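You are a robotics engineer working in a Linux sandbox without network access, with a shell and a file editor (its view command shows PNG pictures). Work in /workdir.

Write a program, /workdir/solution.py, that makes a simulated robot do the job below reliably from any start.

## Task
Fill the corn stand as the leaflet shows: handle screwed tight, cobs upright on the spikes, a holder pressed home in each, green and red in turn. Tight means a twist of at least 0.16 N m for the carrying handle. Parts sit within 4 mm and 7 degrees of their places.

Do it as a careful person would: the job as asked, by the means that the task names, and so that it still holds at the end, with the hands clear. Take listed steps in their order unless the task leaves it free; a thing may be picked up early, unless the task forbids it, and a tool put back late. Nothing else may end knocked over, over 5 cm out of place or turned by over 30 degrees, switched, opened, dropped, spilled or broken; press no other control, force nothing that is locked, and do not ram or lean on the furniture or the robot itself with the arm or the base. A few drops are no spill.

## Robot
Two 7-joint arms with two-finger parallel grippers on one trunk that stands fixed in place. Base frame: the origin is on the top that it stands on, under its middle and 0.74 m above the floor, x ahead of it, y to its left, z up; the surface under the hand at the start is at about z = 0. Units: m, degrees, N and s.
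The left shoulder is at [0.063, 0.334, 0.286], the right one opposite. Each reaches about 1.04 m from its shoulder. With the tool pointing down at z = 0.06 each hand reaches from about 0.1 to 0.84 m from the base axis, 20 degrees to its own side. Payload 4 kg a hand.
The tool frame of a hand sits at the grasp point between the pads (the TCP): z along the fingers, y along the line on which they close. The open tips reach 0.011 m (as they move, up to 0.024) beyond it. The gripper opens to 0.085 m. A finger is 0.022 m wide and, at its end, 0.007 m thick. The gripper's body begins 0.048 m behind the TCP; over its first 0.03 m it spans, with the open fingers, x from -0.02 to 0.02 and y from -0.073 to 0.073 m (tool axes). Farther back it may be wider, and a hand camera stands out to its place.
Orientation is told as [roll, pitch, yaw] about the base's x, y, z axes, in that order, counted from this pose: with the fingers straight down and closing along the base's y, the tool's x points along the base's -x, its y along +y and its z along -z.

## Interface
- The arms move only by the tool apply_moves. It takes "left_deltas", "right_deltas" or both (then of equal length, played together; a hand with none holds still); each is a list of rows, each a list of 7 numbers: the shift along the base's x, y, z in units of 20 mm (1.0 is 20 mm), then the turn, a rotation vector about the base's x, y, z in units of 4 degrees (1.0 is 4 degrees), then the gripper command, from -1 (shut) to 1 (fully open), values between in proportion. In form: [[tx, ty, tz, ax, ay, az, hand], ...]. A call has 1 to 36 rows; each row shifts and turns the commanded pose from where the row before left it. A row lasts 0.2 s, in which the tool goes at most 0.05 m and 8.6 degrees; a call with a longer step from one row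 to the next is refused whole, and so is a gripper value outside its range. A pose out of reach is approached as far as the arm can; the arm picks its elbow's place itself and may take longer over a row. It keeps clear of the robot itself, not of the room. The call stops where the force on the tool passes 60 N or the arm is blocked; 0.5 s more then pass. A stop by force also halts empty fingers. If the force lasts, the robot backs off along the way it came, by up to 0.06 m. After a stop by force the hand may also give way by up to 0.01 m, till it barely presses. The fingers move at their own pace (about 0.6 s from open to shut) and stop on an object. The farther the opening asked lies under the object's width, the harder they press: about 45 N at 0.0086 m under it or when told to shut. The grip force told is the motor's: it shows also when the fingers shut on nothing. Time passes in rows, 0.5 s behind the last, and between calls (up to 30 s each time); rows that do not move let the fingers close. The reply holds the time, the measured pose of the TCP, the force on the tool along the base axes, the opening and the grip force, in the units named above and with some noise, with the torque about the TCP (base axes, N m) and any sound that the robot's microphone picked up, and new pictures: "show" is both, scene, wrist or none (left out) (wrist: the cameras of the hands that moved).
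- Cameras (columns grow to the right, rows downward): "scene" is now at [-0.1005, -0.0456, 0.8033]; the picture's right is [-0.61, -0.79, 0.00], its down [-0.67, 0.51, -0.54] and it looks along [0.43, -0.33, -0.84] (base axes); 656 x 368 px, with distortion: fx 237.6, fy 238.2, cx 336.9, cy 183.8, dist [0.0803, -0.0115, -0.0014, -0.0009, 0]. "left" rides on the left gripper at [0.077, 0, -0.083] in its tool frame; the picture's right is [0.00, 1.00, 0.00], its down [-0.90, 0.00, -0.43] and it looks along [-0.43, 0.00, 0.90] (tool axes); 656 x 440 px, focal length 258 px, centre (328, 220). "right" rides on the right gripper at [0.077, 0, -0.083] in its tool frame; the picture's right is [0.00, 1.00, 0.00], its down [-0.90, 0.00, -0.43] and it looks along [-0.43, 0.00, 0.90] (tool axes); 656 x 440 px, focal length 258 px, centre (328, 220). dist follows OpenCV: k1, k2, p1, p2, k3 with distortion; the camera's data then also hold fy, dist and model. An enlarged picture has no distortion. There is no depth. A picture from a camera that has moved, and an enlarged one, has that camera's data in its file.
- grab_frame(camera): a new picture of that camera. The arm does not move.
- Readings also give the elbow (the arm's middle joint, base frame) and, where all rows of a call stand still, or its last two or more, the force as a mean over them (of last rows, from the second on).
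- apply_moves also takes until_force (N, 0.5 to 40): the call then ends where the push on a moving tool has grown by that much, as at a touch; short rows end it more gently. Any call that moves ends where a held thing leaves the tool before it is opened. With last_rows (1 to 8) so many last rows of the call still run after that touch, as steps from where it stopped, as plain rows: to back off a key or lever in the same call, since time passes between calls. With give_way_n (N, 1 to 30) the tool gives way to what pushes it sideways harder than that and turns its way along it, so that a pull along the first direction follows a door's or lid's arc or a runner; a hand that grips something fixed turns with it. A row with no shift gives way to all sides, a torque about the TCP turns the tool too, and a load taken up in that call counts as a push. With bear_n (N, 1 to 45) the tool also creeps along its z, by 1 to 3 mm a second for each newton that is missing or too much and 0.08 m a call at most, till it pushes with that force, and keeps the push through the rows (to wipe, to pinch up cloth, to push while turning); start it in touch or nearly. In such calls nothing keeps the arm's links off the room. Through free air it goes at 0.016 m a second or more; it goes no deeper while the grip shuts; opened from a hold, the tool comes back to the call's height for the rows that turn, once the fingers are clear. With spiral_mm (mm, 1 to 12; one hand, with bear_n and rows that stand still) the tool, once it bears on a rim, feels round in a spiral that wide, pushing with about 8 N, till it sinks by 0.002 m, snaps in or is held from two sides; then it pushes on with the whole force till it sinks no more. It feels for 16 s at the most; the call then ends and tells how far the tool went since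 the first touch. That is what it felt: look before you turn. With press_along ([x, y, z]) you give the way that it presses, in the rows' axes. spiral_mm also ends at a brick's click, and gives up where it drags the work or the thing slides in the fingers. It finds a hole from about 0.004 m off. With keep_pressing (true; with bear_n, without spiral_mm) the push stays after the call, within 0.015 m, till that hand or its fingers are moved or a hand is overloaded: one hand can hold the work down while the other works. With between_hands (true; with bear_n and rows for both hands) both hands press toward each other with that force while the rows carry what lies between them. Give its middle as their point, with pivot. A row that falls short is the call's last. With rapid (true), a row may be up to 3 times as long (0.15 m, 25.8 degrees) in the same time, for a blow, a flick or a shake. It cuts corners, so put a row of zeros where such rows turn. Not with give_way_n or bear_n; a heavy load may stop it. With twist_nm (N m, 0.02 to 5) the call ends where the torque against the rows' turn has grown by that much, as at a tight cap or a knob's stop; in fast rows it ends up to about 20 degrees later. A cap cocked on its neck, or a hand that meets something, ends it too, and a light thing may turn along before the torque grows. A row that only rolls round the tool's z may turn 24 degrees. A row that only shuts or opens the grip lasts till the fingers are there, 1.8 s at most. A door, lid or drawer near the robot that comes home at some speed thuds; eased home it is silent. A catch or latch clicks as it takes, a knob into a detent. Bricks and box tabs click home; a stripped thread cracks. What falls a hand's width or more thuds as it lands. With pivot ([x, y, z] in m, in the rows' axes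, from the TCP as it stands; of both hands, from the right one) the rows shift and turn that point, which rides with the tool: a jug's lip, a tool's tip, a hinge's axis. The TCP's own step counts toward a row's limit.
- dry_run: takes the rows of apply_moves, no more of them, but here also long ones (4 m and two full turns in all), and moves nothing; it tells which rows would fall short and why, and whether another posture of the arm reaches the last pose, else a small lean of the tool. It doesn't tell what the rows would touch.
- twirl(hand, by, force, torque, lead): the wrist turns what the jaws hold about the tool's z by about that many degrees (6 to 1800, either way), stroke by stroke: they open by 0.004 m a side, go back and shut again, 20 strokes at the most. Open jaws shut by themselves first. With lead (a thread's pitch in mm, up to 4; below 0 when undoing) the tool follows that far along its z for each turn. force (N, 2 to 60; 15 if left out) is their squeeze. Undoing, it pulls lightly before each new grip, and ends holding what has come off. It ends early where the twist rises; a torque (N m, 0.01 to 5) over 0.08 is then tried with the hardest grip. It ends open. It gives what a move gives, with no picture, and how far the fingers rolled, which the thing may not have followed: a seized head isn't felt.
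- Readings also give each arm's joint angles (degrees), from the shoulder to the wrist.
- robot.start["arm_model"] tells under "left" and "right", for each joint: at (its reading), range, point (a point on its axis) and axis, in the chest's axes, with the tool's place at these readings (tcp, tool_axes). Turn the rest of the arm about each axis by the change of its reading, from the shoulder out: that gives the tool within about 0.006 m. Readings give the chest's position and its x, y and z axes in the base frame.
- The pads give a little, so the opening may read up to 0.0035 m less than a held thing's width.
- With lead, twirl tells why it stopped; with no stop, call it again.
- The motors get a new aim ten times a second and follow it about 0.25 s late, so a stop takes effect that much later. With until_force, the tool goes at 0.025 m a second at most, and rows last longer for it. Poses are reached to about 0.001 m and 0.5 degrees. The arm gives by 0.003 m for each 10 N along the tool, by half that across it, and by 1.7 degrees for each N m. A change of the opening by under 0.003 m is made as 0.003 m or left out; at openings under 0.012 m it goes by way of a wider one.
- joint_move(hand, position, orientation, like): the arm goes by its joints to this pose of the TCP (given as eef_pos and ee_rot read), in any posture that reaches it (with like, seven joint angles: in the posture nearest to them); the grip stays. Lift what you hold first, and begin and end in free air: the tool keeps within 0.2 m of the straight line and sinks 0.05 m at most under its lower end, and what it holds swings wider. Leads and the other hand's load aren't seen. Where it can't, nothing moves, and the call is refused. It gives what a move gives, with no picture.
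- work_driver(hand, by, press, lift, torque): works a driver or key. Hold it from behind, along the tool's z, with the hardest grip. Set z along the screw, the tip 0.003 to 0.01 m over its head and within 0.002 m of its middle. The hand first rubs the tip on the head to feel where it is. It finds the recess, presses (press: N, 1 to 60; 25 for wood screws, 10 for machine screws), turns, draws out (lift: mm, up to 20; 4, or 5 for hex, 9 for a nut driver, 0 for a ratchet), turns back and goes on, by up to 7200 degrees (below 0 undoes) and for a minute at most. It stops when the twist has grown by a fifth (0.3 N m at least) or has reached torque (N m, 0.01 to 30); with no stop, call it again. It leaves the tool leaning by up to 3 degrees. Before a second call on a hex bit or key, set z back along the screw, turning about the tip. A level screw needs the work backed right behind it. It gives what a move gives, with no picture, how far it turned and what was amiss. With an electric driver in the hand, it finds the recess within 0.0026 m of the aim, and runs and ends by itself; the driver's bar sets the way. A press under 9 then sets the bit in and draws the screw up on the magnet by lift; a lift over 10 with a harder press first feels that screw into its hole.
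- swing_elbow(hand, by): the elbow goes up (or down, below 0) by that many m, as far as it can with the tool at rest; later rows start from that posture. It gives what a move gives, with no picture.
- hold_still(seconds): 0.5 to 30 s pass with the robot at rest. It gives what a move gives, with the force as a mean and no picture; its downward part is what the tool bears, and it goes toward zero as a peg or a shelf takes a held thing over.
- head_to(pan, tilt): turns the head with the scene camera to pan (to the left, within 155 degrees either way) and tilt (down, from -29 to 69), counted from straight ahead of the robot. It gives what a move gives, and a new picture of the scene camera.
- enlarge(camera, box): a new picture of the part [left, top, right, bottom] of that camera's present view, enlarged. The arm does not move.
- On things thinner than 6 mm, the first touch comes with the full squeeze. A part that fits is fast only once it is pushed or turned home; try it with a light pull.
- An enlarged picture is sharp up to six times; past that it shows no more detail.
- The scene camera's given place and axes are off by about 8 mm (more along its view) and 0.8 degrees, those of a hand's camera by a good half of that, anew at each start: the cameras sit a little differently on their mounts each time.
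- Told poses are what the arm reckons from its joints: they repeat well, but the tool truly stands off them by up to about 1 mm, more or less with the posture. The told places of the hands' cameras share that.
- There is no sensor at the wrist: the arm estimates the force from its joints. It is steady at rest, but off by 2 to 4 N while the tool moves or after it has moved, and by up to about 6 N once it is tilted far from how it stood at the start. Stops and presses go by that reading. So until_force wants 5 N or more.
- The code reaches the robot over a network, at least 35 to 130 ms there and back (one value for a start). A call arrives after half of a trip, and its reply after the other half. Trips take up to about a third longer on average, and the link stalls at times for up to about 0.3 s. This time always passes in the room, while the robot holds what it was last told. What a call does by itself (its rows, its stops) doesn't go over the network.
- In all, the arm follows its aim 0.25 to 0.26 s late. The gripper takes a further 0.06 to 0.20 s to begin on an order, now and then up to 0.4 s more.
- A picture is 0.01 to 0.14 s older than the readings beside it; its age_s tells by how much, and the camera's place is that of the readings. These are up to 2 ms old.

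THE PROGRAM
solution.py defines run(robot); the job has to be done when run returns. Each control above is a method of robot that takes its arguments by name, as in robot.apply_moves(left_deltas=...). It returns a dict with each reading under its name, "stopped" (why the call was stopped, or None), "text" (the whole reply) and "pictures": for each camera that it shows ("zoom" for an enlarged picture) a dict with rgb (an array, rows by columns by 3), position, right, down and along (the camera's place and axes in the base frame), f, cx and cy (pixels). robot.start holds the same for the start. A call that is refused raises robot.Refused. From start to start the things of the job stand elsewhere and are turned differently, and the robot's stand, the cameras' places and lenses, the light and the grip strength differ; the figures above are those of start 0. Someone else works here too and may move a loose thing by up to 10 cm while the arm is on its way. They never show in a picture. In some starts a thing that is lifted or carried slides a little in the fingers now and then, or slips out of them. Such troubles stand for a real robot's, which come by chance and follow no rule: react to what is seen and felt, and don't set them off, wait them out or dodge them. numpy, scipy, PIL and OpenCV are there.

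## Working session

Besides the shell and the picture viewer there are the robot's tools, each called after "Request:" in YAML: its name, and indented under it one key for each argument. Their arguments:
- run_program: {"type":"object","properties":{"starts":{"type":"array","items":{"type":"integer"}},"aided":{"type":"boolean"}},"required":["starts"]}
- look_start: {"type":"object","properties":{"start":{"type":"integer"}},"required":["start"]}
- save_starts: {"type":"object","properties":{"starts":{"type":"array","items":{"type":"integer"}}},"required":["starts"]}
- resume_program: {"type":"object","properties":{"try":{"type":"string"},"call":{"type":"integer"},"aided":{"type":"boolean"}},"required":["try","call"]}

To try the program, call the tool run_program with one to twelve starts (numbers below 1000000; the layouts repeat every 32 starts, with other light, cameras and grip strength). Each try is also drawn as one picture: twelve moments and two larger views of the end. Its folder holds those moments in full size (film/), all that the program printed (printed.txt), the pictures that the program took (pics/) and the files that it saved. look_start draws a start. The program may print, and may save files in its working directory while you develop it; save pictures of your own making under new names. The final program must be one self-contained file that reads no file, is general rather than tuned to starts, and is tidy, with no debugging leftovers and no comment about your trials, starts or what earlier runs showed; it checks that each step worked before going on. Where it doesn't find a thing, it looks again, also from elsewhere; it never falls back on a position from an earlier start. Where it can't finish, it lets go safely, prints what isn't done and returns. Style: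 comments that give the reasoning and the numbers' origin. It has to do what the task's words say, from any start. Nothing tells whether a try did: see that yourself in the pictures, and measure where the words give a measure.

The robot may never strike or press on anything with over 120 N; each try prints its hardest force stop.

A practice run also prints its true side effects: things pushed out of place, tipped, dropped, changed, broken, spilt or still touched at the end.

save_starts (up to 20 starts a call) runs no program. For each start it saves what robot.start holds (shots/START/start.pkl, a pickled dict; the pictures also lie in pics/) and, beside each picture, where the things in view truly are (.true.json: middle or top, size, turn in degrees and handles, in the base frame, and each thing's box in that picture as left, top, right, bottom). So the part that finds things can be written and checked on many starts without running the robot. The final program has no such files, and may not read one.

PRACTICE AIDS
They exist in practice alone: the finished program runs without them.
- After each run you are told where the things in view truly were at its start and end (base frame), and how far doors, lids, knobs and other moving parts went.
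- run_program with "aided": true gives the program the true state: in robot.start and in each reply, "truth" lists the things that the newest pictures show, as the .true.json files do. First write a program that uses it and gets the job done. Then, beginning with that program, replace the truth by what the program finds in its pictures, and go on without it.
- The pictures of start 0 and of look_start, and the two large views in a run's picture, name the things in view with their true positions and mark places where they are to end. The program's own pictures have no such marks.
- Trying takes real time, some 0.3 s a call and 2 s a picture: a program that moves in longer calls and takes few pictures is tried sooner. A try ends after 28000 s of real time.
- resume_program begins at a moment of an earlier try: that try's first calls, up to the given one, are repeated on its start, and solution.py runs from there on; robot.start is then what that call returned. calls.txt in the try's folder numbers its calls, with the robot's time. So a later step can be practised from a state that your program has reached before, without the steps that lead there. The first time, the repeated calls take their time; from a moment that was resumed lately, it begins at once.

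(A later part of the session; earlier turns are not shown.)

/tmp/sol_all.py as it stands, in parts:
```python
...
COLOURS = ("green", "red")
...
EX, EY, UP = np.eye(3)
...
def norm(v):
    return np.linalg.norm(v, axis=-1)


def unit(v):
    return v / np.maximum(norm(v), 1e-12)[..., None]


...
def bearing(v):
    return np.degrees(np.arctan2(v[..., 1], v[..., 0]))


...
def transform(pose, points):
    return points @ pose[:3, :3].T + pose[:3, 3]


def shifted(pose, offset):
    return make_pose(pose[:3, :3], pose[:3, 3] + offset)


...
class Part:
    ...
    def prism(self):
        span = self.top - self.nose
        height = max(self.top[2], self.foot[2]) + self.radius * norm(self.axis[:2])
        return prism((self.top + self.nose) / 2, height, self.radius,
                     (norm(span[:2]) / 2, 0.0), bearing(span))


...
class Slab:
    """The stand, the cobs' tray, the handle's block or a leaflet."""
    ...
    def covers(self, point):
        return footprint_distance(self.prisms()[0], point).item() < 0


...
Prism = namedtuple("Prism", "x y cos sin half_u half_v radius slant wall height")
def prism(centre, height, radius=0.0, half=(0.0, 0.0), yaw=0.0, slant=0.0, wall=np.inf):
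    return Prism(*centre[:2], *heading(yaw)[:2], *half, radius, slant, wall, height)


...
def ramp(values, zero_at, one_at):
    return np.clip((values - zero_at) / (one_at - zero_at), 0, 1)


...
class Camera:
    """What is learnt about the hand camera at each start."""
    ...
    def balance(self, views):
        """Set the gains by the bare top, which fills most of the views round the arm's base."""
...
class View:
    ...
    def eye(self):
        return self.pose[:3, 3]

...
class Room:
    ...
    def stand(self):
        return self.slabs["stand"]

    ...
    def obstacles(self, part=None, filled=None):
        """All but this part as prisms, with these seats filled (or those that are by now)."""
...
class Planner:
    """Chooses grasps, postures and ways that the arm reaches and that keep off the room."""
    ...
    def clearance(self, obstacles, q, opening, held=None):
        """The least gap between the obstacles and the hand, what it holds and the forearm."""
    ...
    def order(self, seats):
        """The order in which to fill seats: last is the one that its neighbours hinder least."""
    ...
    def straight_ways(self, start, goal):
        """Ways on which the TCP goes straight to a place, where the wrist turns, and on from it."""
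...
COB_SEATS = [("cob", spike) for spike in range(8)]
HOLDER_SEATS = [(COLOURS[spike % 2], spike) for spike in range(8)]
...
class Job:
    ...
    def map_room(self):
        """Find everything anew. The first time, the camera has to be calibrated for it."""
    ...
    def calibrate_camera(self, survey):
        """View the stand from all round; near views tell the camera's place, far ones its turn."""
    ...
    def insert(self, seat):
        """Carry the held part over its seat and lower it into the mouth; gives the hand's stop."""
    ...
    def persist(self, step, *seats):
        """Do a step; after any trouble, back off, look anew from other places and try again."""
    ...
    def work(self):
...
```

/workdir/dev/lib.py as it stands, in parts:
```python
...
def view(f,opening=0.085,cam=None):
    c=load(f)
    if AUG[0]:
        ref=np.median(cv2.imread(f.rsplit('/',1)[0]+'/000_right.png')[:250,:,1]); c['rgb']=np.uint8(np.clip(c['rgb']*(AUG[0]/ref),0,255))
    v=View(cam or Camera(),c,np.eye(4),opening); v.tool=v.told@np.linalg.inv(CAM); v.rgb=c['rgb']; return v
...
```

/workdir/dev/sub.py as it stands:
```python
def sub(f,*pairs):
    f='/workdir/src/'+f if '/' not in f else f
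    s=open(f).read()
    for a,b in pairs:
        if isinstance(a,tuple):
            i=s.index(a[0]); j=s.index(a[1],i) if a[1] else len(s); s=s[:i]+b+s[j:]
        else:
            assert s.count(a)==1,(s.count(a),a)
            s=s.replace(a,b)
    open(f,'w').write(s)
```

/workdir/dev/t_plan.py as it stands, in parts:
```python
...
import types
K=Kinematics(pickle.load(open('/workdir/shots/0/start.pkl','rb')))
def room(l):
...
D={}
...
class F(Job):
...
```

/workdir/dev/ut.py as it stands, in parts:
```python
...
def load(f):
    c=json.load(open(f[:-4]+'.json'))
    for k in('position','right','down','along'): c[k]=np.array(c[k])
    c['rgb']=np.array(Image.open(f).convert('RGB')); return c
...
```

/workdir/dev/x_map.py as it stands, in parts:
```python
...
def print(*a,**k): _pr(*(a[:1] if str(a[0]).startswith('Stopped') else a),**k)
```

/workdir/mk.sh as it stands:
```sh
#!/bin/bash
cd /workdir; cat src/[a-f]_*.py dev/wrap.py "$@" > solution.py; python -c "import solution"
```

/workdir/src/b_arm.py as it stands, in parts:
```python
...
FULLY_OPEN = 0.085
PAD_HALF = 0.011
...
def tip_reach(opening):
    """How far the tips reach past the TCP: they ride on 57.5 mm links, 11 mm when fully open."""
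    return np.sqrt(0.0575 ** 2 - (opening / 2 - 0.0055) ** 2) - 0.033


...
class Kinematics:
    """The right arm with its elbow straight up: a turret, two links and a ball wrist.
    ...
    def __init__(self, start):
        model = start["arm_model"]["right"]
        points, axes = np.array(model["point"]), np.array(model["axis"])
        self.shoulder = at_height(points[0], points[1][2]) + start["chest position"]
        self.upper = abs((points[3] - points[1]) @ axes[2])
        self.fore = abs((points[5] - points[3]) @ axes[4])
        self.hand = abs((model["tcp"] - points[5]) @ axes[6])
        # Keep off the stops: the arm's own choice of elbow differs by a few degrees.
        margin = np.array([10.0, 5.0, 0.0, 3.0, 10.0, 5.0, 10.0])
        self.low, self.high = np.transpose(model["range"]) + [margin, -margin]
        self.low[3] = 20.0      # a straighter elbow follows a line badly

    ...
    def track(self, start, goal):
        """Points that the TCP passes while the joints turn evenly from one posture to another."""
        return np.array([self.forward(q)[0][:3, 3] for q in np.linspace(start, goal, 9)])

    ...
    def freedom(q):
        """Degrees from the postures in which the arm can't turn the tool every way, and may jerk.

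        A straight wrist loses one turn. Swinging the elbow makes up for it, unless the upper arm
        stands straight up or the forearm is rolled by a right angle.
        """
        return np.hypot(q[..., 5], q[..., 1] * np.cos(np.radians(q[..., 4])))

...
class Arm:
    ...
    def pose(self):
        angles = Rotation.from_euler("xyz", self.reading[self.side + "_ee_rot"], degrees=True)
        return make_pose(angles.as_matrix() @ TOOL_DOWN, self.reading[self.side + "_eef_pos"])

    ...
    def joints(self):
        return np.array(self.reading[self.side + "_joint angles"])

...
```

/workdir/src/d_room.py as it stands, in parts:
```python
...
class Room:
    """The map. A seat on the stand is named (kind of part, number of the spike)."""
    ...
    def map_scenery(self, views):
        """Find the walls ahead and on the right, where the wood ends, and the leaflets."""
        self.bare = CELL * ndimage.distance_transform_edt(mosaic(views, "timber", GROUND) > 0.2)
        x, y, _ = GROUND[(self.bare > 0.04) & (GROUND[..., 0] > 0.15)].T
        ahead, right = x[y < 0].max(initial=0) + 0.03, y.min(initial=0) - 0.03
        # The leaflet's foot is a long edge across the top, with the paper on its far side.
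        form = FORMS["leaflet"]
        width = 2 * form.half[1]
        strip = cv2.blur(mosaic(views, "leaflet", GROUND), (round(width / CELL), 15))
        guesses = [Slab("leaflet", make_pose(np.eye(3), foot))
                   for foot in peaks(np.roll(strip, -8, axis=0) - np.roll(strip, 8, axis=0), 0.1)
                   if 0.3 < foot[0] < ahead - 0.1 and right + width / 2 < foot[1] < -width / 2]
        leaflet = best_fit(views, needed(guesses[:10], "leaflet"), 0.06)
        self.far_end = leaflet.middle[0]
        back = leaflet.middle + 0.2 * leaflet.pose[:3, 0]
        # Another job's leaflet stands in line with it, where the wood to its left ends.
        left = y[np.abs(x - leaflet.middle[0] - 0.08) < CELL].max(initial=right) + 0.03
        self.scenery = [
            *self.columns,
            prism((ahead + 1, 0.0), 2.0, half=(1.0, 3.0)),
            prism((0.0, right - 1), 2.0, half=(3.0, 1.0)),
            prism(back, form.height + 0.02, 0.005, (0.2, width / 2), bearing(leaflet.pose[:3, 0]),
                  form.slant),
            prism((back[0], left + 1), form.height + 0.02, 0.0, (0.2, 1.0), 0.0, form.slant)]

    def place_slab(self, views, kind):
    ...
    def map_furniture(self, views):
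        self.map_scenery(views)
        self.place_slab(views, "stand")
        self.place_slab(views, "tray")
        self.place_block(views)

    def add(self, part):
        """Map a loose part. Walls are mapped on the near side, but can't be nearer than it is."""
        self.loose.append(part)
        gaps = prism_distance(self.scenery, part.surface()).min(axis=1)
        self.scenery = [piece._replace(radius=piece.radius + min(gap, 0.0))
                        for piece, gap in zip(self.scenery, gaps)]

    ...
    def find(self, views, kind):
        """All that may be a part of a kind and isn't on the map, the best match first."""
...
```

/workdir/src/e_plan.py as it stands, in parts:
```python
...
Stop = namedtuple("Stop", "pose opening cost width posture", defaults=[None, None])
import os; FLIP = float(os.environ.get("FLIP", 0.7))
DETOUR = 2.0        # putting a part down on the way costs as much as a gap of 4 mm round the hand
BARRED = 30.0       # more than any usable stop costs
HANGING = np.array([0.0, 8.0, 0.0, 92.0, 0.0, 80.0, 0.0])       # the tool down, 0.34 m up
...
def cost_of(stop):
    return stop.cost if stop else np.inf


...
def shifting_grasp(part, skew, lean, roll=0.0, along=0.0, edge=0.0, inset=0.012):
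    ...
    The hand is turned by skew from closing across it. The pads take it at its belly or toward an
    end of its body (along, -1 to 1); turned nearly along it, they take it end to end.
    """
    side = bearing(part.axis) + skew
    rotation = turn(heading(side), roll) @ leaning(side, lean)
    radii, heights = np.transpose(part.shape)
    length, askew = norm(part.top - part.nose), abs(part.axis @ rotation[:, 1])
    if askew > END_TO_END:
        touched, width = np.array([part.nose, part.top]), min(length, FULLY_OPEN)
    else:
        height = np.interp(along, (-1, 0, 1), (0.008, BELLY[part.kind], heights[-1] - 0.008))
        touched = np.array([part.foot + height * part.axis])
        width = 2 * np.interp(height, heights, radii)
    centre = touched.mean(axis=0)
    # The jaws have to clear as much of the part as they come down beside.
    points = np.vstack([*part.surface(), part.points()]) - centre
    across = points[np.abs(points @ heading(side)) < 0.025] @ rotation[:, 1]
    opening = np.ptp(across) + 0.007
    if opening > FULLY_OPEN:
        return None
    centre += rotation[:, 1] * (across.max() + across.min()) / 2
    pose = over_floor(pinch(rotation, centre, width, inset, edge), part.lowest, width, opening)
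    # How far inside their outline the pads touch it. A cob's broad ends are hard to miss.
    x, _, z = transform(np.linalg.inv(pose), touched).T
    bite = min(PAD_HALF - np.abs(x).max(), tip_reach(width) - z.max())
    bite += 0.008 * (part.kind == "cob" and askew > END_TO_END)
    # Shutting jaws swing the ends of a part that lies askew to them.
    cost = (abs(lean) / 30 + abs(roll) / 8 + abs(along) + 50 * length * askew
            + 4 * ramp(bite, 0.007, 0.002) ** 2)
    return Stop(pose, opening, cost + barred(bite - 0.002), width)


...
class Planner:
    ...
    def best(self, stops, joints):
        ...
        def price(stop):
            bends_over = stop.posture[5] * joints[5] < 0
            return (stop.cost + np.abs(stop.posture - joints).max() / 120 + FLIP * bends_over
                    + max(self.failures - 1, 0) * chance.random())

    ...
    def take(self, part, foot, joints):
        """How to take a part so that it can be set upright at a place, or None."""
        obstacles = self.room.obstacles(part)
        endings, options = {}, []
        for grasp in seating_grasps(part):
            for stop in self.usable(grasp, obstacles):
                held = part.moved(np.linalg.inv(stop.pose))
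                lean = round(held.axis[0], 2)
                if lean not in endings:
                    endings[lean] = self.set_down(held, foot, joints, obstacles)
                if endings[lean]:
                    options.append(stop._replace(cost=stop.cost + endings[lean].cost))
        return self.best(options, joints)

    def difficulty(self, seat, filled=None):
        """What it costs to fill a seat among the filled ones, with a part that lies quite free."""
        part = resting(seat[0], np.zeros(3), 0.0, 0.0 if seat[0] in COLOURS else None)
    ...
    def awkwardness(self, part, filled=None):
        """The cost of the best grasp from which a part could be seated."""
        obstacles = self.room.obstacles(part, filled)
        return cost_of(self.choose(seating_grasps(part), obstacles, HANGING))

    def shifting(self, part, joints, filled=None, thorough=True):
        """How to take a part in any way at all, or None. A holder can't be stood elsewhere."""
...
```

```bash
cd /workdir; cat > dev/t_route.py <<'E'
# collects routes of held parts into /tmp/routes.pkl
from t_plan import *
import copy
def one(k):
    J=F(D[k]); L=[]; r0=J.planner.route
    def route(a,b,o,h):
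        if h: L.append((k,a,b,o,h,copy.deepcopy(J.room))); L[-1][-1].bare=None
        return [b]
    J.planner.route=route; J.work(); return L
if __name__=='__main__':
    pickle.dump(sum(Pool(2).map(one,[int(a) for a in sys.argv[2:]],1),[]),open(sys.argv[1],'wb'))
E
cat > dev/t_route2.py <<'E'
from t_plan import *
L=[l for l in pickle.load(open(sys.argv[1],'rb')) if l[4].kind in COLOURS]
for k,a,b,o,h,R in L[:int(sys.argv[2])]:
    P=Planner(K,R); r=[a]+P.route(a,b,o,h); T=np.vstack([K.track(x,y) for x,y in zip(r,r[1:])]); O=R.obstacles()
    W=P.straight_ways(a,b); info=[]
    for w in W:
        w=[a,*w,b]; Q=np.vstack([np.linspace(x,y,8) for x,y in zip(w,w[1:])]); Q2=np.vstack([np.linspace(x,y,60) for x,y in zip(w,w[1:])])
        info.append((min(P.clearance(O,q,o,h) for q in Q),K.freedom(Q2).min()))
    info=np.reshape(info,(-1,2)); d=norm(T[-1]-T[0]); l=norm(np.diff(T,axis=0)).sum()
    if l>1.4*d: print(k,a.round().astype(int),b.round().astype(int),'d%.2f l%.2f top%.2f'%(d,l,T[:,2].max()),'valid',len(W),'clear',(info[:,0]>.02).sum(),'free',((info[:,0]>.02)&(info[:,1]>6)).sum())
E
cd dev; FLIP=0.8 python t_route.py /tmp/r8.pkl 0 1 2 4 5 6; python t_route2.py /tmp/r8.pkl 50
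```

```text
0 [-51  45   0  84  30  67  51] [  39   40    0  118 -124  -78   19] d0.46 l0.99 top0.42 valid 12 clear 0 free 0
0 [-92  29   0 126 -88  26 -48] [  27   50    0   85   29  102 -157] d0.53 l0.82 top0.26 valid 14 clear 0 free 0
0 [-90  27   0 130  -5  57  -4] [  53   37    0  117 -139  -81   19] d0.32 l0.99 top0.30 valid 0 clear 0 free 0
0 [-109   28    0  128  -79   31  -44] [  53   36    0  120 -147  -82   15] d0.51 l0.87 top0.28 valid 9 clear 3 free 0
0 [-68  27   0 124  10  58  10] [-81  37   0 132 144 -76  -7] d0.22 l0.80 top0.19 valid 0 clear 0 free 0
0 [-62  39   0 101  39  59  45] [-85  33   0 129 140 -75 -13] d0.37 l0.68 top0.19 valid 11 clear 11 free 0
0 [-37  62   0  46  -5 102 -10] [-78  40   0 121 133 -80 -15] d0.24 l0.43 top0.19 valid 17 clear 7 free 1
1 [-99  41   0  96 -31  67 -38] [-109   32    0  132  115  -68  -16] d0.17 l0.29 top0.19 valid 11 clear 11 free 10
1 [-105   30    0  122  -72   33  -50] [   6   37    0  118 -142  -81   17] d0.34 l0.89 top0.26 valid 14 clear 4 free 0
1 [-69  46   0  86  19  79  26] [  23   33    0  129 -129  -73   16] d0.34 l0.53 top0.22 valid 6 clear 2 free 0
2 [-79  29   0 126 -11  60  -8] [  46   33    0  129 -123  -71   17] d0.29 l0.64 top0.19 valid 0 clear 0 free 0
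2 [-91  34   0 112 -13  67 -12] [  59   36    0  119 -144  -82   16] d0.36 l0.96 top0.27 valid 0 clear 0 free 0
2 [-69  31   0 121  13  62  11] [  65   34    0  127 -149  -78   11] d0.31 l1.04 top0.28 valid 0 clear 0 free 0
2 [-109   27    0  130  -60   41  -36] [-77  33   0 130 151 -77 -10] d0.31 l1.07 top0.26 valid 0 clear 0 free 0
2 [-105   36    0  109  -44   54  -44] [-89  33   0 130 143 -75 -12] d0.34 l0.50 top0.19 valid 6 clear 6 free 5
4 [-72  41   0  94 -44  41 -81] [  54   43    0  111 -148  -89   15] d0.56 l0.89 top0.29 valid 15 clear 0 free 0
4 [-112   24    0  131  -63   33  -49] [-72  38   0 127 126 -76 -13] d0.39 l0.85 top0.19 valid 0 clear 0 free 0
4 [-96  43   0  93 -17  76 -21] [-80  34   0 126 136 -76 -16] d0.30 l1.19 top0.23 valid 0 clear 0 free 0
4 [-104   26    0  127  -65   30  -56] [-78  38   0 129 151 -79  -7] d0.38 l1.00 top0.26 valid 0 clear 0 free 0
4 [-33  66   0  36  13 104  25] [-91  37   0 130 143 -77  -8] d0.36 l1.21 top0.34 valid 15 clear 5 free 0
4 [-64  49   0  79  20  82  28] [  65   34    0  127 -149  -78   11] d0.48 l1.18 top0.40 valid 7 clear 0 free 0
5 [-64  28   0 121 110 -20 106] [ -45   45    0  103 -131  -87   26] d0.26 l0.72 top0.19 valid 0 clear 0 free 0
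```

```bash
cd /workdir; python - <<'E'
import sys; sys.path.insert(0,'dev')
from sub import sub
sub('e_plan.py',("bends_over = stop.posture[5] * joints[5] < 0","bends_over = stop.posture[5] < 0"))
E
FLIP=1.5 python dev/t_plan.py 0 1 2 4 5 6;  FLIP=2.5 python dev/t_plan.py 0 1 2 4 5 6
```

```text
6 layouts; shifts 25 flips 66 cpu 59.0 []
holder flip length top meanz deg graspcost seatcost legs freedom overstand
55 [ 0.     0.073  0.395  0.216  0.192 90.459  1.256  0.389  2.109 47.526  0.957] 
    [  0.      0.      0.588   0.264   0.252 228.808   3.029   1.679   3.6    61.111   2.41 ] 
    [ 3.3  4.3  7.8 11.7 14.3 40.6 41.2 41.2]
72 [  1.      0.389   0.519   0.194   0.153 133.184   0.895   0.502   3.444  41.889   0.551] 
    [  1.      1.      1.03    0.277   0.213 224.604   1.419   0.931   7.9    78.979   1.84 ] 
    [2.3 2.5 3.  3.4 3.9 4.3 4.8 6.5]
6 layouts; shifts 25 flips 66 cpu 61.0 []
holder flip length top meanz deg graspcost seatcost legs freedom overstand
55 [ 0.     0.073  0.395  0.216  0.192 90.459  1.256  0.389  2.109 47.526  0.957] 
    [  0.      0.      0.588   0.264   0.252 228.808   3.029   1.679   3.6    61.111   2.41 ] 
    [ 3.3  4.3  7.8 11.7 14.3 40.6 41.2 41.2]
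72 [  1.      0.389   0.519   0.194   0.153 133.184   0.895   0.502   3.444  41.889   0.551] 
    [  1.      1.      1.03    0.277   0.213 224.604   1.419   0.931   7.9    78.979   1.84 ] 
    [2.3 2.5 3.  3.4 3.9 4.3 4.8 6.5]
```

```bash
cd /workdir; python - <<'E'
import pickle,glob,numpy as np
np.set_printoptions(precision=1,suppress=True,linewidth=160)
M=[m for f in glob.glob('runs/03*/jm.pkl') for m in pickle.load(open(f,'rb'))]
ok=[m for m in M if m[2] is not None]; print(len(M),len(ok))
L=np.array([m[1] for m in ok]); Q=np.array([m[2] for m in ok]); d=np.abs(Q-L)
print(np.percentile(d,[50,90,99],axis=0))
s=np.abs(L[:,6])>150; print(s.sum()); print(np.percentile(d[s],[50,90,99,100],axis=0)); print(np.sort(np.abs(Q[:,6]))[-10:])
Q0=np.array([m[0] for m in M]); print(np.sort(np.abs(Q0[:,6]))[-10:], np.percentile(np.abs(Q0[:,2]),[50,90,99,100]))
s=(L[:,5]<-60)&(np.abs(L[:,4])>110); print(s.sum()); print(np.percentile(d[s],[50,90,99,100],axis=0)); print(np.percentile(np.abs(L[s,6]),[5,10,25,50,75,90]))
ref=[m for m in M if m[2] is None]; fl=[m for m in M if m[0][5]*m[1][5]<0]; print('flips',len(fl),'refused',len(ref))
E
cd dev; FLIP=2 python t_route.py /tmp/r8.pkl 0 1 2 4 5 6; python - <<'E'
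from t_plan import *
for k,a,b,o,h,R in pickle.load(open('/tmp/r8.pkl','rb')):
    if a[5]*b[5]<0: print(k,h.kind[0],a.round().astype(int)[[0,4,5,6]],b.round().astype(int)[[0,4,5,6]],end=' | ')
E
```

```text
9736 9470
[[ 1.2  0.1  1.5  0.1  0.4  0.2  0.5]
 [ 4.7  0.2  4.9  0.3  1.2  0.5  1.4]
 [12.7  0.4 12.6  0.5  4.2  1.1  4.1]]
248
[[ 1.3  0.1  1.9  0.1  0.5  0.1  0.7]
 [ 5.1  0.3  4.3  0.3  1.7  0.4  2.1]
 [12.   0.4 11.9  0.5  3.2  0.9  3. ]
 [13.5  0.4 14.4  0.6  3.3  1.1  3.9]]
[161.7 161.9 161.9 162.1 162.5 162.8 163.  163.2 164.6 165.4]
[161.7 161.9 161.9 162.1 162.5 163.  163.  164.6 165.4 173.7] [  1.7   5.4  19.1 108.2]
478
[[ 1.1  0.1  1.6  0.1  0.2  0.4  0.6]
 [ 2.4  0.2  3.4  0.2  0.7  0.8  1.3]
 [ 6.1  0.3  6.1  0.4  2.7  1.3  1.8]
 [14.   0.4 13.4  0.7  4.7  1.6  2.5]]
[ 4.4  8.  11.5 16.4 22.  33.2]
flips 858 refused 266
0 c [  61   23  101 -156] [-61 148 -67 -14] | 0 g [-68  10  58  10] [-83 127 -75 -11] | 0 g [-90  -5  57  -4] [  53 -139  -81   19] | 0 r [-109  -79   31  -44] [  53 -147  -82   15] | 0 g [-37  -5 102 -10] [-81 144 -76  -7] | 0 r [-57  64  39  40] [-85 140 -75 -13] | 1 r [-105  -72   33  -50] [   6 -142  -81   17] | 1 g [-58 -16 101 -40] [-115  127  -77   -7] | 1 g [-65  63  29  65] [  25 -128  -75   12] | 2 c [ 31 -26  73 148] [-57 153 -58 -21] | 2 r [-48  49  38  71] [  61 -125  -73   10] | 2 g [-91 -13  67 -12] [  59 -144  -82   16] | 2 g [-109  -60   41  -36] [-80 136 -76 -16] | 2 r [-69  13  62  11] [  65 -149  -78   11] | 2 g [-47 -47  41 -67] [-78 151 -79  -7] | 2 r [-105  -44   54  -44] [-89 143 -75 -12] | 4 c [ -8 -38  81 147] [-65 151 -66 -11] | 4 r [-112  -63   33  -49] [  37 -149  -99   20] | 4 g [-101  -30   67  -36] [  53 -148  -86   17] | 4 g [-96 -17  76 -21] [-80 136 -76 -16] | 4 g [-104  -65   30  -56] [-78 151 -79  -7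] | 4 r [-33  13 104  25] [-91 143 -77  -8] | 4 r [-64  20  82  28] [  65 -149  -78   11] | 5 c [-50 164 -61 -13] [  18   65   36 -123] | 5 g [ -60  -28   25 -119] [ -11 -120  -78    2] | 5 g [ -72  -10   49 -152] [-151  133  -87  -12] | 5 r [-22 -61  32 -59] [ -10 -134  -75   10] | 5 g [-77 -35  62 -39] [-146  140  -74  -12] | 5 r [-59 -17  81 -22] [-154  139  -76  -14] | 6 r [-64  63  31  55] [-102  135  -78  -12] | 6 g [-100  -25   81  -36] [-112  128  -71  -14] | 6 g [-74  17  92  27] [  23 -129  -73   16] | 
```

```bash
cd /workdir; python - <<'E'
import sys; sys.path.insert(0,'dev')
from sub import sub
sub('b_arm.py',("10.0, 5.0, 10.0])","10.0, 5.0, 4.0])"))
E
FLIP=2 python dev/t_plan.py 0 1 2 4 5 6
```

```text
6 layouts; shifts 25 flips 34 cpu 69.0 []
holder flip length top meanz deg graspcost seatcost legs freedom overstand
55 [  0.      0.073   0.395   0.212   0.19  106.181   1.182   0.32    2.164  48.966   1.016] 
    [  0.      0.      0.571   0.258   0.242 267.297   2.674   1.443   3.6    61.111   2.5  ] 
    [ 4.3  7.   8.  10.5 40.6 41.2 41.2 41.8]
72 [  1.      0.167   0.47    0.195   0.157 130.244   0.908   0.527   2.75   52.399   0.601] 
    [  1.      1.      0.865   0.264   0.215 230.134   1.44    0.873   5.     88.553   1.84 ] 
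    [ 3.4  4.8  6.5  8.4 10.9 12.2 16.9 19.2]
```

```bash
cd /workdir; python - <<'E'
import sys; sys.path.insert(0,'dev')
from sub import sub
sub('e_plan.py',('''                if endings[lean]:
                    options.append(stop._replace(cost=stop.cost + endings[lean].cost))
''','''                if endings[lean]:
                    # A standing part is alike from all sides, so the hand can turn while empty.
                    turning = ramp(np.abs(endings[lean].posture - stop.posture).max(), 90, 330)
                    cost = stop.cost + endings[lean].cost + 3 * turning * part.upright
                    options.append(stop._replace(cost=cost))
'''))
E
cd dev; FLIP=2 python t_route.py /tmp/r8.pkl 0 1 2 4 5 6; python t_route2.py /tmp/r8.pkl 80; python - <<'E'
from t_plan import *
L=[l for l in pickle.load(open('/tmp/r8.pkl','rb')) if l[4].kind not in COLOURS]
print(np.sort([np.abs(l[1]-l[2]).max() for l in L]).round(), sum(l[1][5]*l[2][5]<0 for l in L))
E
```

```text
0 [-92  29   0 126 -88  26 -48] [  27   50    0   85   29  102 -157] d0.53 l0.82 top0.26 valid 14 clear 0 free 0
0 [-37  62   0  46  -5 102 -10] [  52   37    0  129 -145  -78    8] d0.36 l1.15 top0.42 valid 15 clear 1 free 0
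0 [-109   28    0  128  -79   31  -44] [  53   36    0  120 -147  -82   15] d0.51 l0.87 top0.28 valid 9 clear 3 free 0
1 [-105   30    0  122  -72   33  -50] [   5   45    0   96   39   91 -153] d0.40 l0.70 top0.25 valid 19 clear 0 free 0
2 [-48  35   0 107  49  38  71] [  73   37    0  132 -146  -76    7] d0.50 l1.28 top0.27 valid 9 clear 0 free 0
2 [-105   36    0  109  -44   54  -44] [-89  33   0 130 143 -75 -12] d0.34 l0.50 top0.19 valid 6 clear 6 free 5
4 [-104   26    0  127  -65   30  -56] [-78  38   0 129 151 -79  -7] d0.38 l1.00 top0.26 valid 0 clear 0 free 0
4 [-33  66   0  36  13 104  25] [-91  37   0 130 143 -77  -8] d0.36 l1.21 top0.34 valid 15 clear 5 free 0
4 [-64  49   0  79  20  82  28] [  65   34    0  127 -149  -78   11] d0.48 l1.18 top0.40 valid 7 clear 0 free 0
5 [-64  28   0 121 -70  20 -74] [-129   51    0   89  -29  102  160] d0.38 l0.98 top0.26 valid 18 clear 0 free 0
5 [-77  38   0 103 -35  62 -39] [-146   32    0  131  140  -74  -12] d0.26 l0.47 top0.22 valid 6 clear 2 free 1
5 [-59  46   0  85 -17  81 -22] [-154   34    0  127  139  -76  -14] d0.33 l1.17 top0.19 valid 6 clear 0 free 0
[ 21.  21.  23.  23.  31.  31.  33.  33.  34.  34.  35.  36.  37.  38.  43.  44.  45.  47.  47.  47.  47.  49.  49.  49.  51.  52.  54.  54.  55.  55.  55.  56.  57.
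  58.  59.  60.  62.  62.  64.  67.  70.  71.  72.  74.  75.  75.  76.  77.  82.  95.  98. 111. 137. 148. 168.] 4
```

```bash
cd /workdir/dev; cat > t_route3.py <<'E'
from t_plan import *
L=pickle.load(open(sys.argv[1],'rb'))
def ev(mode):
    out=[]
    for k,a,b,o,h,R in L:
        P=Planner(K,R)
        if mode==0: P.straight_ways=lambda *a:[]
        t=time.time(); r=[a]+P.route(a,b,o,h); t=time.time()-t
        T=np.vstack([K.track(x,y) for x,y in zip(r,r[1:])]); W=np.repeat([max(1,np.abs(y-x).max()/25,norm(np.diff(K.track(x,y),axis=0)).sum()/.12)+.5 for x,y in zip(r,r[1:])],9)/9
        d=unit((T[-1]-T[0])[:2]); s=np.clip((T-T[0])[:,:2]@d,0,norm((T[-1]-T[0])[:2])); dev=norm((T-T[0])[:,:2]-s[:,None]*d)
        out.append((h.kind in COLOURS,norm(np.diff(T,axis=0)).sum(),W.sum(),(W*T[:,2]).sum()/W.sum(),dev.max(),W[dev>.08].sum(),W[norm((T-R.stand.middle)[:,:2])<.1].sum(),len(r)-1,t))
    return np.array(out)
print('len secs meanz maxdev secs_off secs_overstand legs cpu')
for o in Pool(2).map(ev,[0,1]):
    for h in (0,1): print(h,o[o[:,0]==h,1:].mean(0).round(3))
E
python t_route3.py /tmp/r8.pkl
```

```text
len secs meanz maxdev secs_off secs_overstand legs cpu
0 [0.395 4.756 0.193 0.06  0.739 1.886 1.982 0.267]
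1 [0.52  7.125 0.162 0.089 1.76  1.589 2.194 0.24 ]
0 [0.392 4.794 0.192 0.059 0.739 1.844 2.036 0.417]
1 [0.469 7.474 0.155 0.067 1.248 1.534 2.75  0.403]
```

```bash
cd /workdir; cat dev/t_blk2.py; ls runs/039_start3030/pics | sed -n '1,16p' | tr '\n' ' '; ls runs/039_start3030/pics | awk -F_ '$1>=500' | tr '\n' ' '; cat runs/039_start3030/printed.txt | sort | uniq -c; python - <<'E'
import cv2,numpy as np
a=cv2.imread('/workdir/runs/039_start3030/pics/510_right.png')[40:200,50:260]
b=cv2.imread('/workdir/runs/039_start3030/film.png'); print(b.shape)
cv2.imwrite('/tmp/a.png',cv2.resize(a,None,fx=4,fy=4,interpolation=cv2.INTER_CUBIC))
E
```

```text
import sys; sys.path.insert(0,'/workdir/dev')
from lib import *
d=glob.glob('/workdir/runs/'+sys.argv[1])[0]
fs=[f for f in sorted(glob.glob(d+'/pics/*_right.png'),key=lambda f:int(f.split('/')[-1].split('_')[0])) if '/000_' not in f]
for i in range(0,len(fs),6):
    cam=Camera(); V=[view(f,cam=cam) for f in fs[i:i+6]]; cam.balance(V)
    R=Room(np.array([.06,-.33,.286])); R.map_furniture(V)
    print(fs[i].split('/')[-1],[(k,(s.middle[:2]*1000).round(),round(float(bearing(s.pose[:3,0])))) for k,s in R.slabs.items()])
000_left.json 000_left.png 000_right.json 000_right.png 000_scene.json 000_scene.png 007_right.json 007_right.png 009_right.json 009_right.png 011_right.json 011_right.png 014_right.json 014_right.png 016_right.json 016_right.png 502_right.json 502_right.png 504_right.json 504_right.png 506_right.json 506_right.png 508_right.json 508_right.png 510_right.json 510_right.png 512_right.json 512_right.png 514_zoom.json 514_zoom.png 519_zoom.json 519_zoom.png 522_right.json 522_right.png 524_right.json 524_right.png 526_right.json 526_right.png 528_right.json 528_right.png 530_right.json 530_right.png 532_right.json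 532_right.png 534_zoom.json 534_zoom.png 538_zoom.json 538_zoom.png 541_right.json 541_right.png 543_right.json 543_right.png 545_right.json 545_right.png 547_right.json 547_right.png 549_right.json 549_right.png 551_right.json 551_right.png 554_zoom.json 554_zoom.png 558_zoom.json 558_zoom.png 561_right.json 561_right.png 563_right.json 563_right.png 565_right.json 565_right.png 567_right.json 567_right.png 569_right.json 569_right.png 571_right.json 571_right.png 573_zoom.json 573_zoom.png 577_zoom.json 577_zoom.png 580_right.json 580_right.png 582_right.json 582_right.png 584_right.json 584_right.png 586_right.json 586_right.png 589_right.json 589_right.png 591_right.json 591_right.png 593_zoom.json 593_zoom.png 597_zoom.json 597_zoom.png 600_right.json 600_right.png 602_right.json 602_right.png 604_right.json 604_right.png 606_right.json 606_right.png 608_right.json 608_right.png 610_right.json 610_right.png 612_zoom.json 612_zoom.png 616_zoom.json 616_zoom.png 620_right.json 620_right.png 622_right.json 622_right.png 624_right.json 624_right.png 626_right.json 626_right.png 628_right.json 628_right.png 630_right.json 630_right.png 632_zoom.json 632_zoom.png 636_zoom.json 636_zoom.png 639_right.json 639_right.png 641_right.json 641_right.png 643_right.json 643_right.png 645_right.json 645_right.png 647_right.json 647_right.png 649_right.json 649_right.png 652_zoom.json 652_zoom.png 656_zoom.json 656_zoom.png 660_right.json 660_right.png 662_right.json 662_right.png 664_right.json 664_right.png 666_right.json 666_right.png 668_right.json 668_right.png 670_right.json 670_right.png 672_zoom.json 672_zoom.png       1 Stopped, as a step has failed ten times. Not done: green part on spike 3, red part on spike 4, red part on spike 6, red part on spike 8
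     10 Trouble: found no green part
      1 Trouble: the cob part slipped out of the fingers
      1 Trouble: the green part slipped out of the fingers
(1000, 1280, 3)
```

View /tmp/a.png

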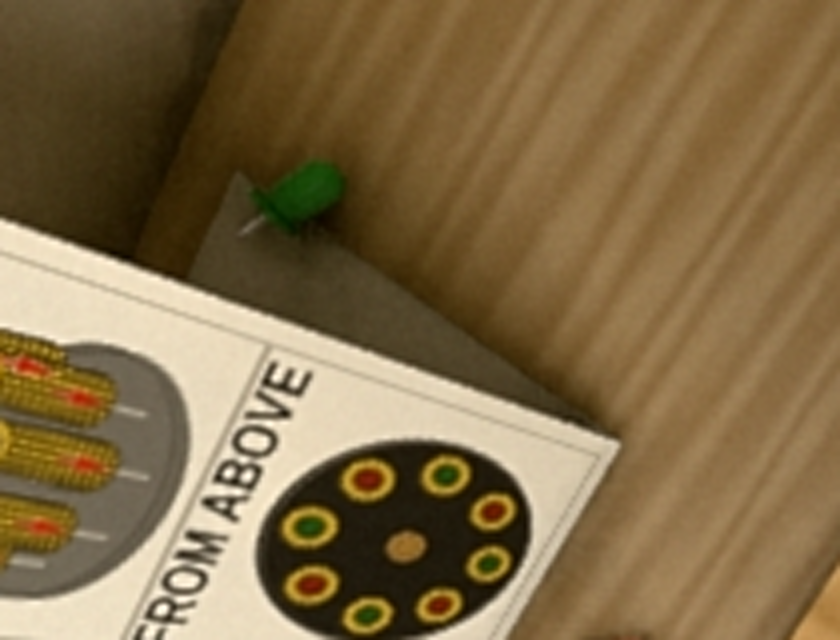

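```bash
cd /workdir; cat > dev/t_find.py <<'E'
import sys; sys.path.insert(0,'/workdir/dev')
from lib import *
K=Kinematics(pickle.load(open('/workdir/shots/0/start.pkl','rb')))
d=glob.glob('/workdir/runs/'+sys.argv[1])[0]; kind=sys.argv[2]
fs=[f for f in sorted(glob.glob(d+'/pics/*_right.png'),key=lambda f:int(f.split('/')[-1].split('_')[0])) if int(f.split('/')[-1].split('_')[0])>=int(sys.argv[3])]
for i in range(0,6*int(sys.argv[4]),6):
    cam=Camera(); V=[view(f,cam=cam) for f in fs[i:i+6]]; cam.balance(V); cam.mount=shifted(np.eye(4),1e-6*UP)
    R=Room(K.shoulder); R.map_furniture(V)
    F=[p for p in R.find(V,kind) if not R.stand.covers(p.middle) and p.match>.45]
    for p in F[:3]:
        R.add(p); P=Planner(K,R); P.failures=i//6; t=time.time(); g=P.shifting(p,HANGING)
        print(fs[i].split('/')[-1][:3],(p.middle*1000).round(),round(bearing(p.axis)),'m%.2f'%p.match,'awk %.1f'%P.awkwardness(p),'shift %.1f'%cost_of(g),'%.0fs'%(time.time()-t))
E
python dev/t_find.py 039_start3030 green 500 2; echo; python - <<'E'
import sys; sys.path.insert(0,'dev')
from sub import sub
sub('d_room.py',('''        back = leaflet.middle + 0.2 * leaflet.pose[:3, 0]
''',''),
('''            prism(back, form.height + 0.02, 0.005, (0.2, width / 2), bearing(leaflet.pose[:3, 0]),
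                  form.slant),
            prism((back[0], left + 1), form.height + 0.02, 0.0, (0.2, 1.0), 0.0, form.slant)]
''','''            # The sheet is mapped thick, so that no line of sight seems to pass through it.
            prism(transform(leaflet.pose, 0.025 * EX), height, 0.005, (0.025, width / 2),
                  bearing(leaflet.pose[:3, 0]), form.slant),
            prism((self.far_end + 0.2, left + 1), height, 0.0, (0.2, 1.0), 0.0, form.slant)]
'''),
('''        width = 2 * form.half[1]
''','''        width, height = 2 * form.half[1], form.height + 0.02
'''))
sub('e_plan.py',(('''    # How far inside their outline the pads touch it.''','''    # Shutting jaws swing'''),
'''    # How far inside their outline the pads touch it. Of a flat end, they need only catch the rim.
    x, _, z = transform(np.linalg.inv(pose), touched).T
    bite = np.min(np.minimum(PAD_HALF - np.abs(x), tip_reach(width) - z) + flats)
'''),
('''        touched, width = np.array([part.nose, part.top]), min(length, FULLY_OPEN)
''','''        touched, width = np.array([part.nose, part.top]), min(length, FULLY_OPEN)
        flats = np.minimum([radii[0] * (part.kind == "cob"), radii[-1]], 0.008)
'''),
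('''        touched = np.array([part.foot + height * part.axis])
''','''        touched, flats = np.array([part.foot + height * part.axis]), 0.0
'''))
E
python dev/t_find.py 039_start3030 green 500 4; echo; python dev/t_find.py 039_start3026 red 594 3
```

```text
502 [ 673. -580.    9.] -114 m0.69 awk 2.7 shift 4.0 1s
522 [ 674. -579.    9.] -111 m0.81 awk 1.9 shift 3.5 1s
541 [ 673. -580.    9.] -111 m0.55 awk 2.7 shift 3.8 1s
561 [ 673. -580.    9.] -111 m0.77 awk 3.0 shift 4.0 2s

594 [ 206. -939.    9.] -174 m0.74 awk inf shift 10.2 4s
614 [ 102. -939.    9.] -4 m0.76 awk inf shift 11.7 4s
614 [ 206. -939.    9.] -172 m0.72 awk inf shift 12.7 4s
634 [ 206. -939.    9.] -175 m0.73 awk inf shift 12.2 4s
```

```bash
cd /workdir; cat dev/x_res.py; cat > dev/mkres.py <<'E'
# python dev/mkres.py RUN "filled expr" -> dev/x_r.py, to resume a clean run
import sys; sys.path.insert(0,'/workdir/dev')
from lib import *
import types
K=Kinematics(pickle.load(open('/workdir/shots/0/start.pkl','rb')))
d=glob.glob('/workdir/runs/'+sys.argv[1])[0]
fs=[f for f in sorted(glob.glob(d+'/pics/*.png'),key=lambda f:int(f.split('/')[-1].split('_')[0])) if '/000_' not in f]
cam=Camera(); V=[view(f,cam=cam) for f in fs[:6]]; cam.balance(V); R=Room(K.shoulder); R.map_furniture(V)
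it=iter(fs[6:]); J=types.SimpleNamespace(room=R,kinematics=K,camera=cam,arm=types.SimpleNamespace(joints=0),planner=types.SimpleNamespace(viewpoint=lambda *a:1),travel=lambda *a:0,look=lambda p:view(next(it),cam=cam))
Job.calibrate_camera(J,V)
open('/workdir/dev/x_r.py','w').write(f'''
def _work(J):
    J.camera.mount=np.array({cam.mount.tolist()}); J.camera.gains=np.array({cam.gains.tolist()}); J.calibrated=True
    R=J.room; R.slabs={{k:Slab(k,np.array(p)) for k,p in { {k:s.pose.tolist() for k,s in R.slabs.items()} }.items()}}; inf=np.inf
    R.scenery=[Prism(*p) for p in {np.array(R.scenery).tolist()}]; R.filled={sys.argv[2]}
    J.map_room()
    for seats in (COB_SEATS, HOLDER_SEATS):
        for seat in J.planner.order([s for s in seats if s not in R.filled]): J.persist(J.fill, seat)
Job.work=_work
''')
E
tail -1 runs/039_start3026/printed.txt; sed -n '520,545p' runs/039_start3026/calls.txt | cut -c1-60; echo; sed -n '440,470p' runs/039_start3030/calls.txt | cut -c1-50 | tr '\n' '|'
```

```text
def resumed(robot, run, call):
    s=robot.start
    s['pictures']={'right':robot.r.grab_frame(camera='right')['pictures']['right']}
    if 'arm_model' not in s: s['arm_model']=pickle.load(open('/workdir/shots/0/start.pkl','rb'))['arm_model']
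    J=Job(robot); l=[l for l in pickle.load(open(f'/workdir/runs/{run}/log.pkl','rb')) if l['call']<=call][-1]; R=J.room
    J.camera.mount,J.camera.gains,J.calibrated=l['mount'],l['gains'],True
    R.scenery=[Prism(*(p if len(p)==10 else np.insert(p,8,np.inf))) for p in l['scenery']]; R.filled=l['filled']; R.far_end=.52; R.slabs={k:Slab(k,p) for k,p in l['slabs'].items()}; R.loose=[Part(**p) for p in l['loose']]
    J.held=l['held'] and Part(**l['held'])
    if J.held: J.arm.jaws=0.
    return J
Stopped, as a step has failed ten times. Not done: green part on spike 1, red part on spike 2, green part on spike 3, red part on spike 4
520 1209.7 s apply_moves
521 1210.6 s apply_moves
522 1211.6 s apply_moves
523 1212.5 s apply_moves
524 1213.5 s apply_moves
525 1214.9 s apply_moves
526 1217.0 s apply_moves
527 1218.6 s joint_move
528 1223.2 s joint_move
529 1227.7 s joint_move
530 1231.6 s joint_move
531 1231.7 s enlarge
532 1241.4 s apply_moves
533 1242.5 s apply_moves
534 1243.8 s joint_move
535 1243.9 s enlarge
536 1245.2 s apply_moves
537 1249.5 s joint_move
538 1249.5 s grab_frame
539 1251.7 s joint_move
540 1251.7 s grab_frame
541 1254.0 s joint_move
542 1254.0 s grab_frame
543 1256.3 s joint_move
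544 1256.4 s grab_frame
545 1258.6 s joint_move

440 1036.6 s apply_moves|441 1037.6 s apply_moves|442 1038.6 s apply_moves|443 1040.8 s apply_moves|444 1042.4 s joint_move|445 1047.0 s joint_move|446 1051.6 s joint_move|447 1055.4 s joint_move|448 1055.5 s enlarge|449 1056.8 s apply_moves|450 1058.0 s apply_moves|451 1059.4 s joint_move|452 1059.5 s enlarge|453 1060.9 s apply_moves|454 1064.2 s joint_move|455 1064.3 s grab_frame|456 1066.5 s joint_move|457 1066.6 s grab_frame|458 1069.3 s joint_move|459 1069.5 s grab_frame|460 1071.8 s joint_move|461 1071.8 s grab_frame|462 1074.0 s joint_move|463 1074.1 s grab_frame|464 1076.2 s joint_move|465 1076.3 s grab_frame|466 1082.7 s joint_move|467 1082.8 s enlarge|468 1085.9 s apply_moves|469 1087.1 s apply_moves|470 1088.5 s joint_move|
```

```bash
cd /workdir; python - <<'E'
import sys; sys.path.insert(0,'dev')
from sub import sub
sub('e_plan.py',('''import os; FLIP = float(os.environ.get("FLIP", 0.7))
''',''),
('''            bends_over = stop.posture[5] < 0
            return (stop.cost + np.abs(stop.posture - joints).max() / 120 + FLIP * bends_over
''','''            # To bend the wrist over the other way, the arm has to swing out high and wide.
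            return (stop.cost + np.abs(stop.posture - joints).max() / 120
                    + DETOUR * (stop.posture[5] < 0)
'''))
sub('/workdir/dev/mkres.py',('''Job.work=_work
''','''Job.work=_work
_run0=_run
def _run(robot):
    s=robot.start; s['pictures']={{'right':robot.r.grab_frame(camera='right')['pictures']['right']}}
    if 'arm_model' not in s: s['arm_model']=pickle.load(open('/workdir/shots/0/start.pkl','rb'))['arm_model']
    _run0(robot)
'''))
E
python dev/mkres.py 039_start3026 "[HANDLE_SEAT,*COB_SEATS,*HOLDER_SEATS[4:]]"; ./mk.sh dev/x_r.py
```

```text
(no output)
```

Request:
resume_program:
  try: "039_start3026"
  call: 531
  aided: true

```text
start 3026: the program ran to its end; ended at 2647 s after 601 calls; force stops 0; side effects: none; picture: runs/042_start3026/film.png
truly, at the start (base frame, m): corn stand middle [0.31, -0.37, 0.02], turned -90.0 degrees; corn cob middle [0.231, -0.059, 0.038], turned -85.0 degrees; corn cob middle [0.237, -0.127, 0.038], turned -45.0 degrees; corn cob middle [0.243, -0.194, 0.038], turned -5.0 degrees; corn cob middle [0.313, -0.052, 0.038], turned 35.0 degrees; corn cob middle [0.324, -0.187, 0.038], turned 75.0 degrees; corn cob middle [0.394, -0.045, 0.038], turned 115.0 degrees; corn cob middle [0.4, -0.113, 0.038], turned 155.0 degrees; corn cob middle [0.406, -0.18, 0.038], turned -165.0 degrees; carrying handle middle [0.37, -0.61, 0.101], turned 90.0 degrees; green corn holder middle [0.473, -0.675, 0.01], turned -45.0 degrees; green corn holder middle [0.125, -0.72, 0.01], turned 135.0 degrees; green corn holder middle [0.464, -0.473, 0.01], turned -98.0 degrees; green corn holder middle [0.074, -0.566, 0.01], turned -147.0 degrees; red corn holder middle [0.277, -0.497, 0.01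], turned -38.0 degrees; red corn holder middle [0.267, -0.787, 0.01], turned -79.0 degrees
truly, at the end (base frame, m): corn stand middle [0.31, -0.37, 0.02], turned -90.0 degrees; corn cob middle [0.31, -0.448, 0.042], turned 178.0 degrees; corn cob middle [0.388, -0.37, 0.042], turned -140.0 degrees; corn cob middle [0.365, -0.425, 0.042], turned -125.0 degrees; corn cob middle [0.255, -0.314, 0.042], turned -75.0 degrees; corn cob middle [0.365, -0.314, 0.042], turned 75.0 degrees; corn cob middle [0.337, -0.348, 0.042], turned 67.0 degrees; corn cob middle [0.255, -0.425, 0.042], turned 140.0 degrees; corn cob middle [0.232, -0.37, 0.042], turned 170.0 degrees; carrying handle middle [0.31, -0.37, 0.093], turned 153.0 degrees; green corn holder middle [0.31, -0.448, 0.085], turned -140.0 degrees; green corn holder middle [0.326, -0.31, 0.029], turned -110.0 degrees; green corn holder middle [0.336, -0.293, 0.018], turned -50.0 degrees; green corn holder middle [0.292, -0.346, 0.018], turned -166.0 degrees; red corn holder middle [0.323, -0.82, 0.01], turned -103.0 degrees; red corn holder middle [0.162, -0.713, 0.01], turned 118.0 degrees
Trouble: the green holder didn't snap home
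Trouble: the green holder didn't snap home
Trouble: the green holder didn't snap home
Trouble: the green holder didn't snap home
Trouble: the green part slipped out of the fingers
Trouble: the green holder didn't snap home
Trouble: found no grasp
Trouble: found no grasp
Trouble: found no grasp
Trouble: found no grasp
Stopped, as a step has failed ten times. Not done: handle, cob part on spike 1, cob part on spike 2, cob part on spike 3, cob part on spike 4, cob part on spike 5, cob part on spike 6, cob part on spike 7, cob part on spike 8, green part on spike 1, red part on spike 2, green part on spike 3, red part on spike 4, green part on spike 5, red part on spike 6, green part on spike 7, red part on spike 8
t 2648 cpu 277 pics 175
```

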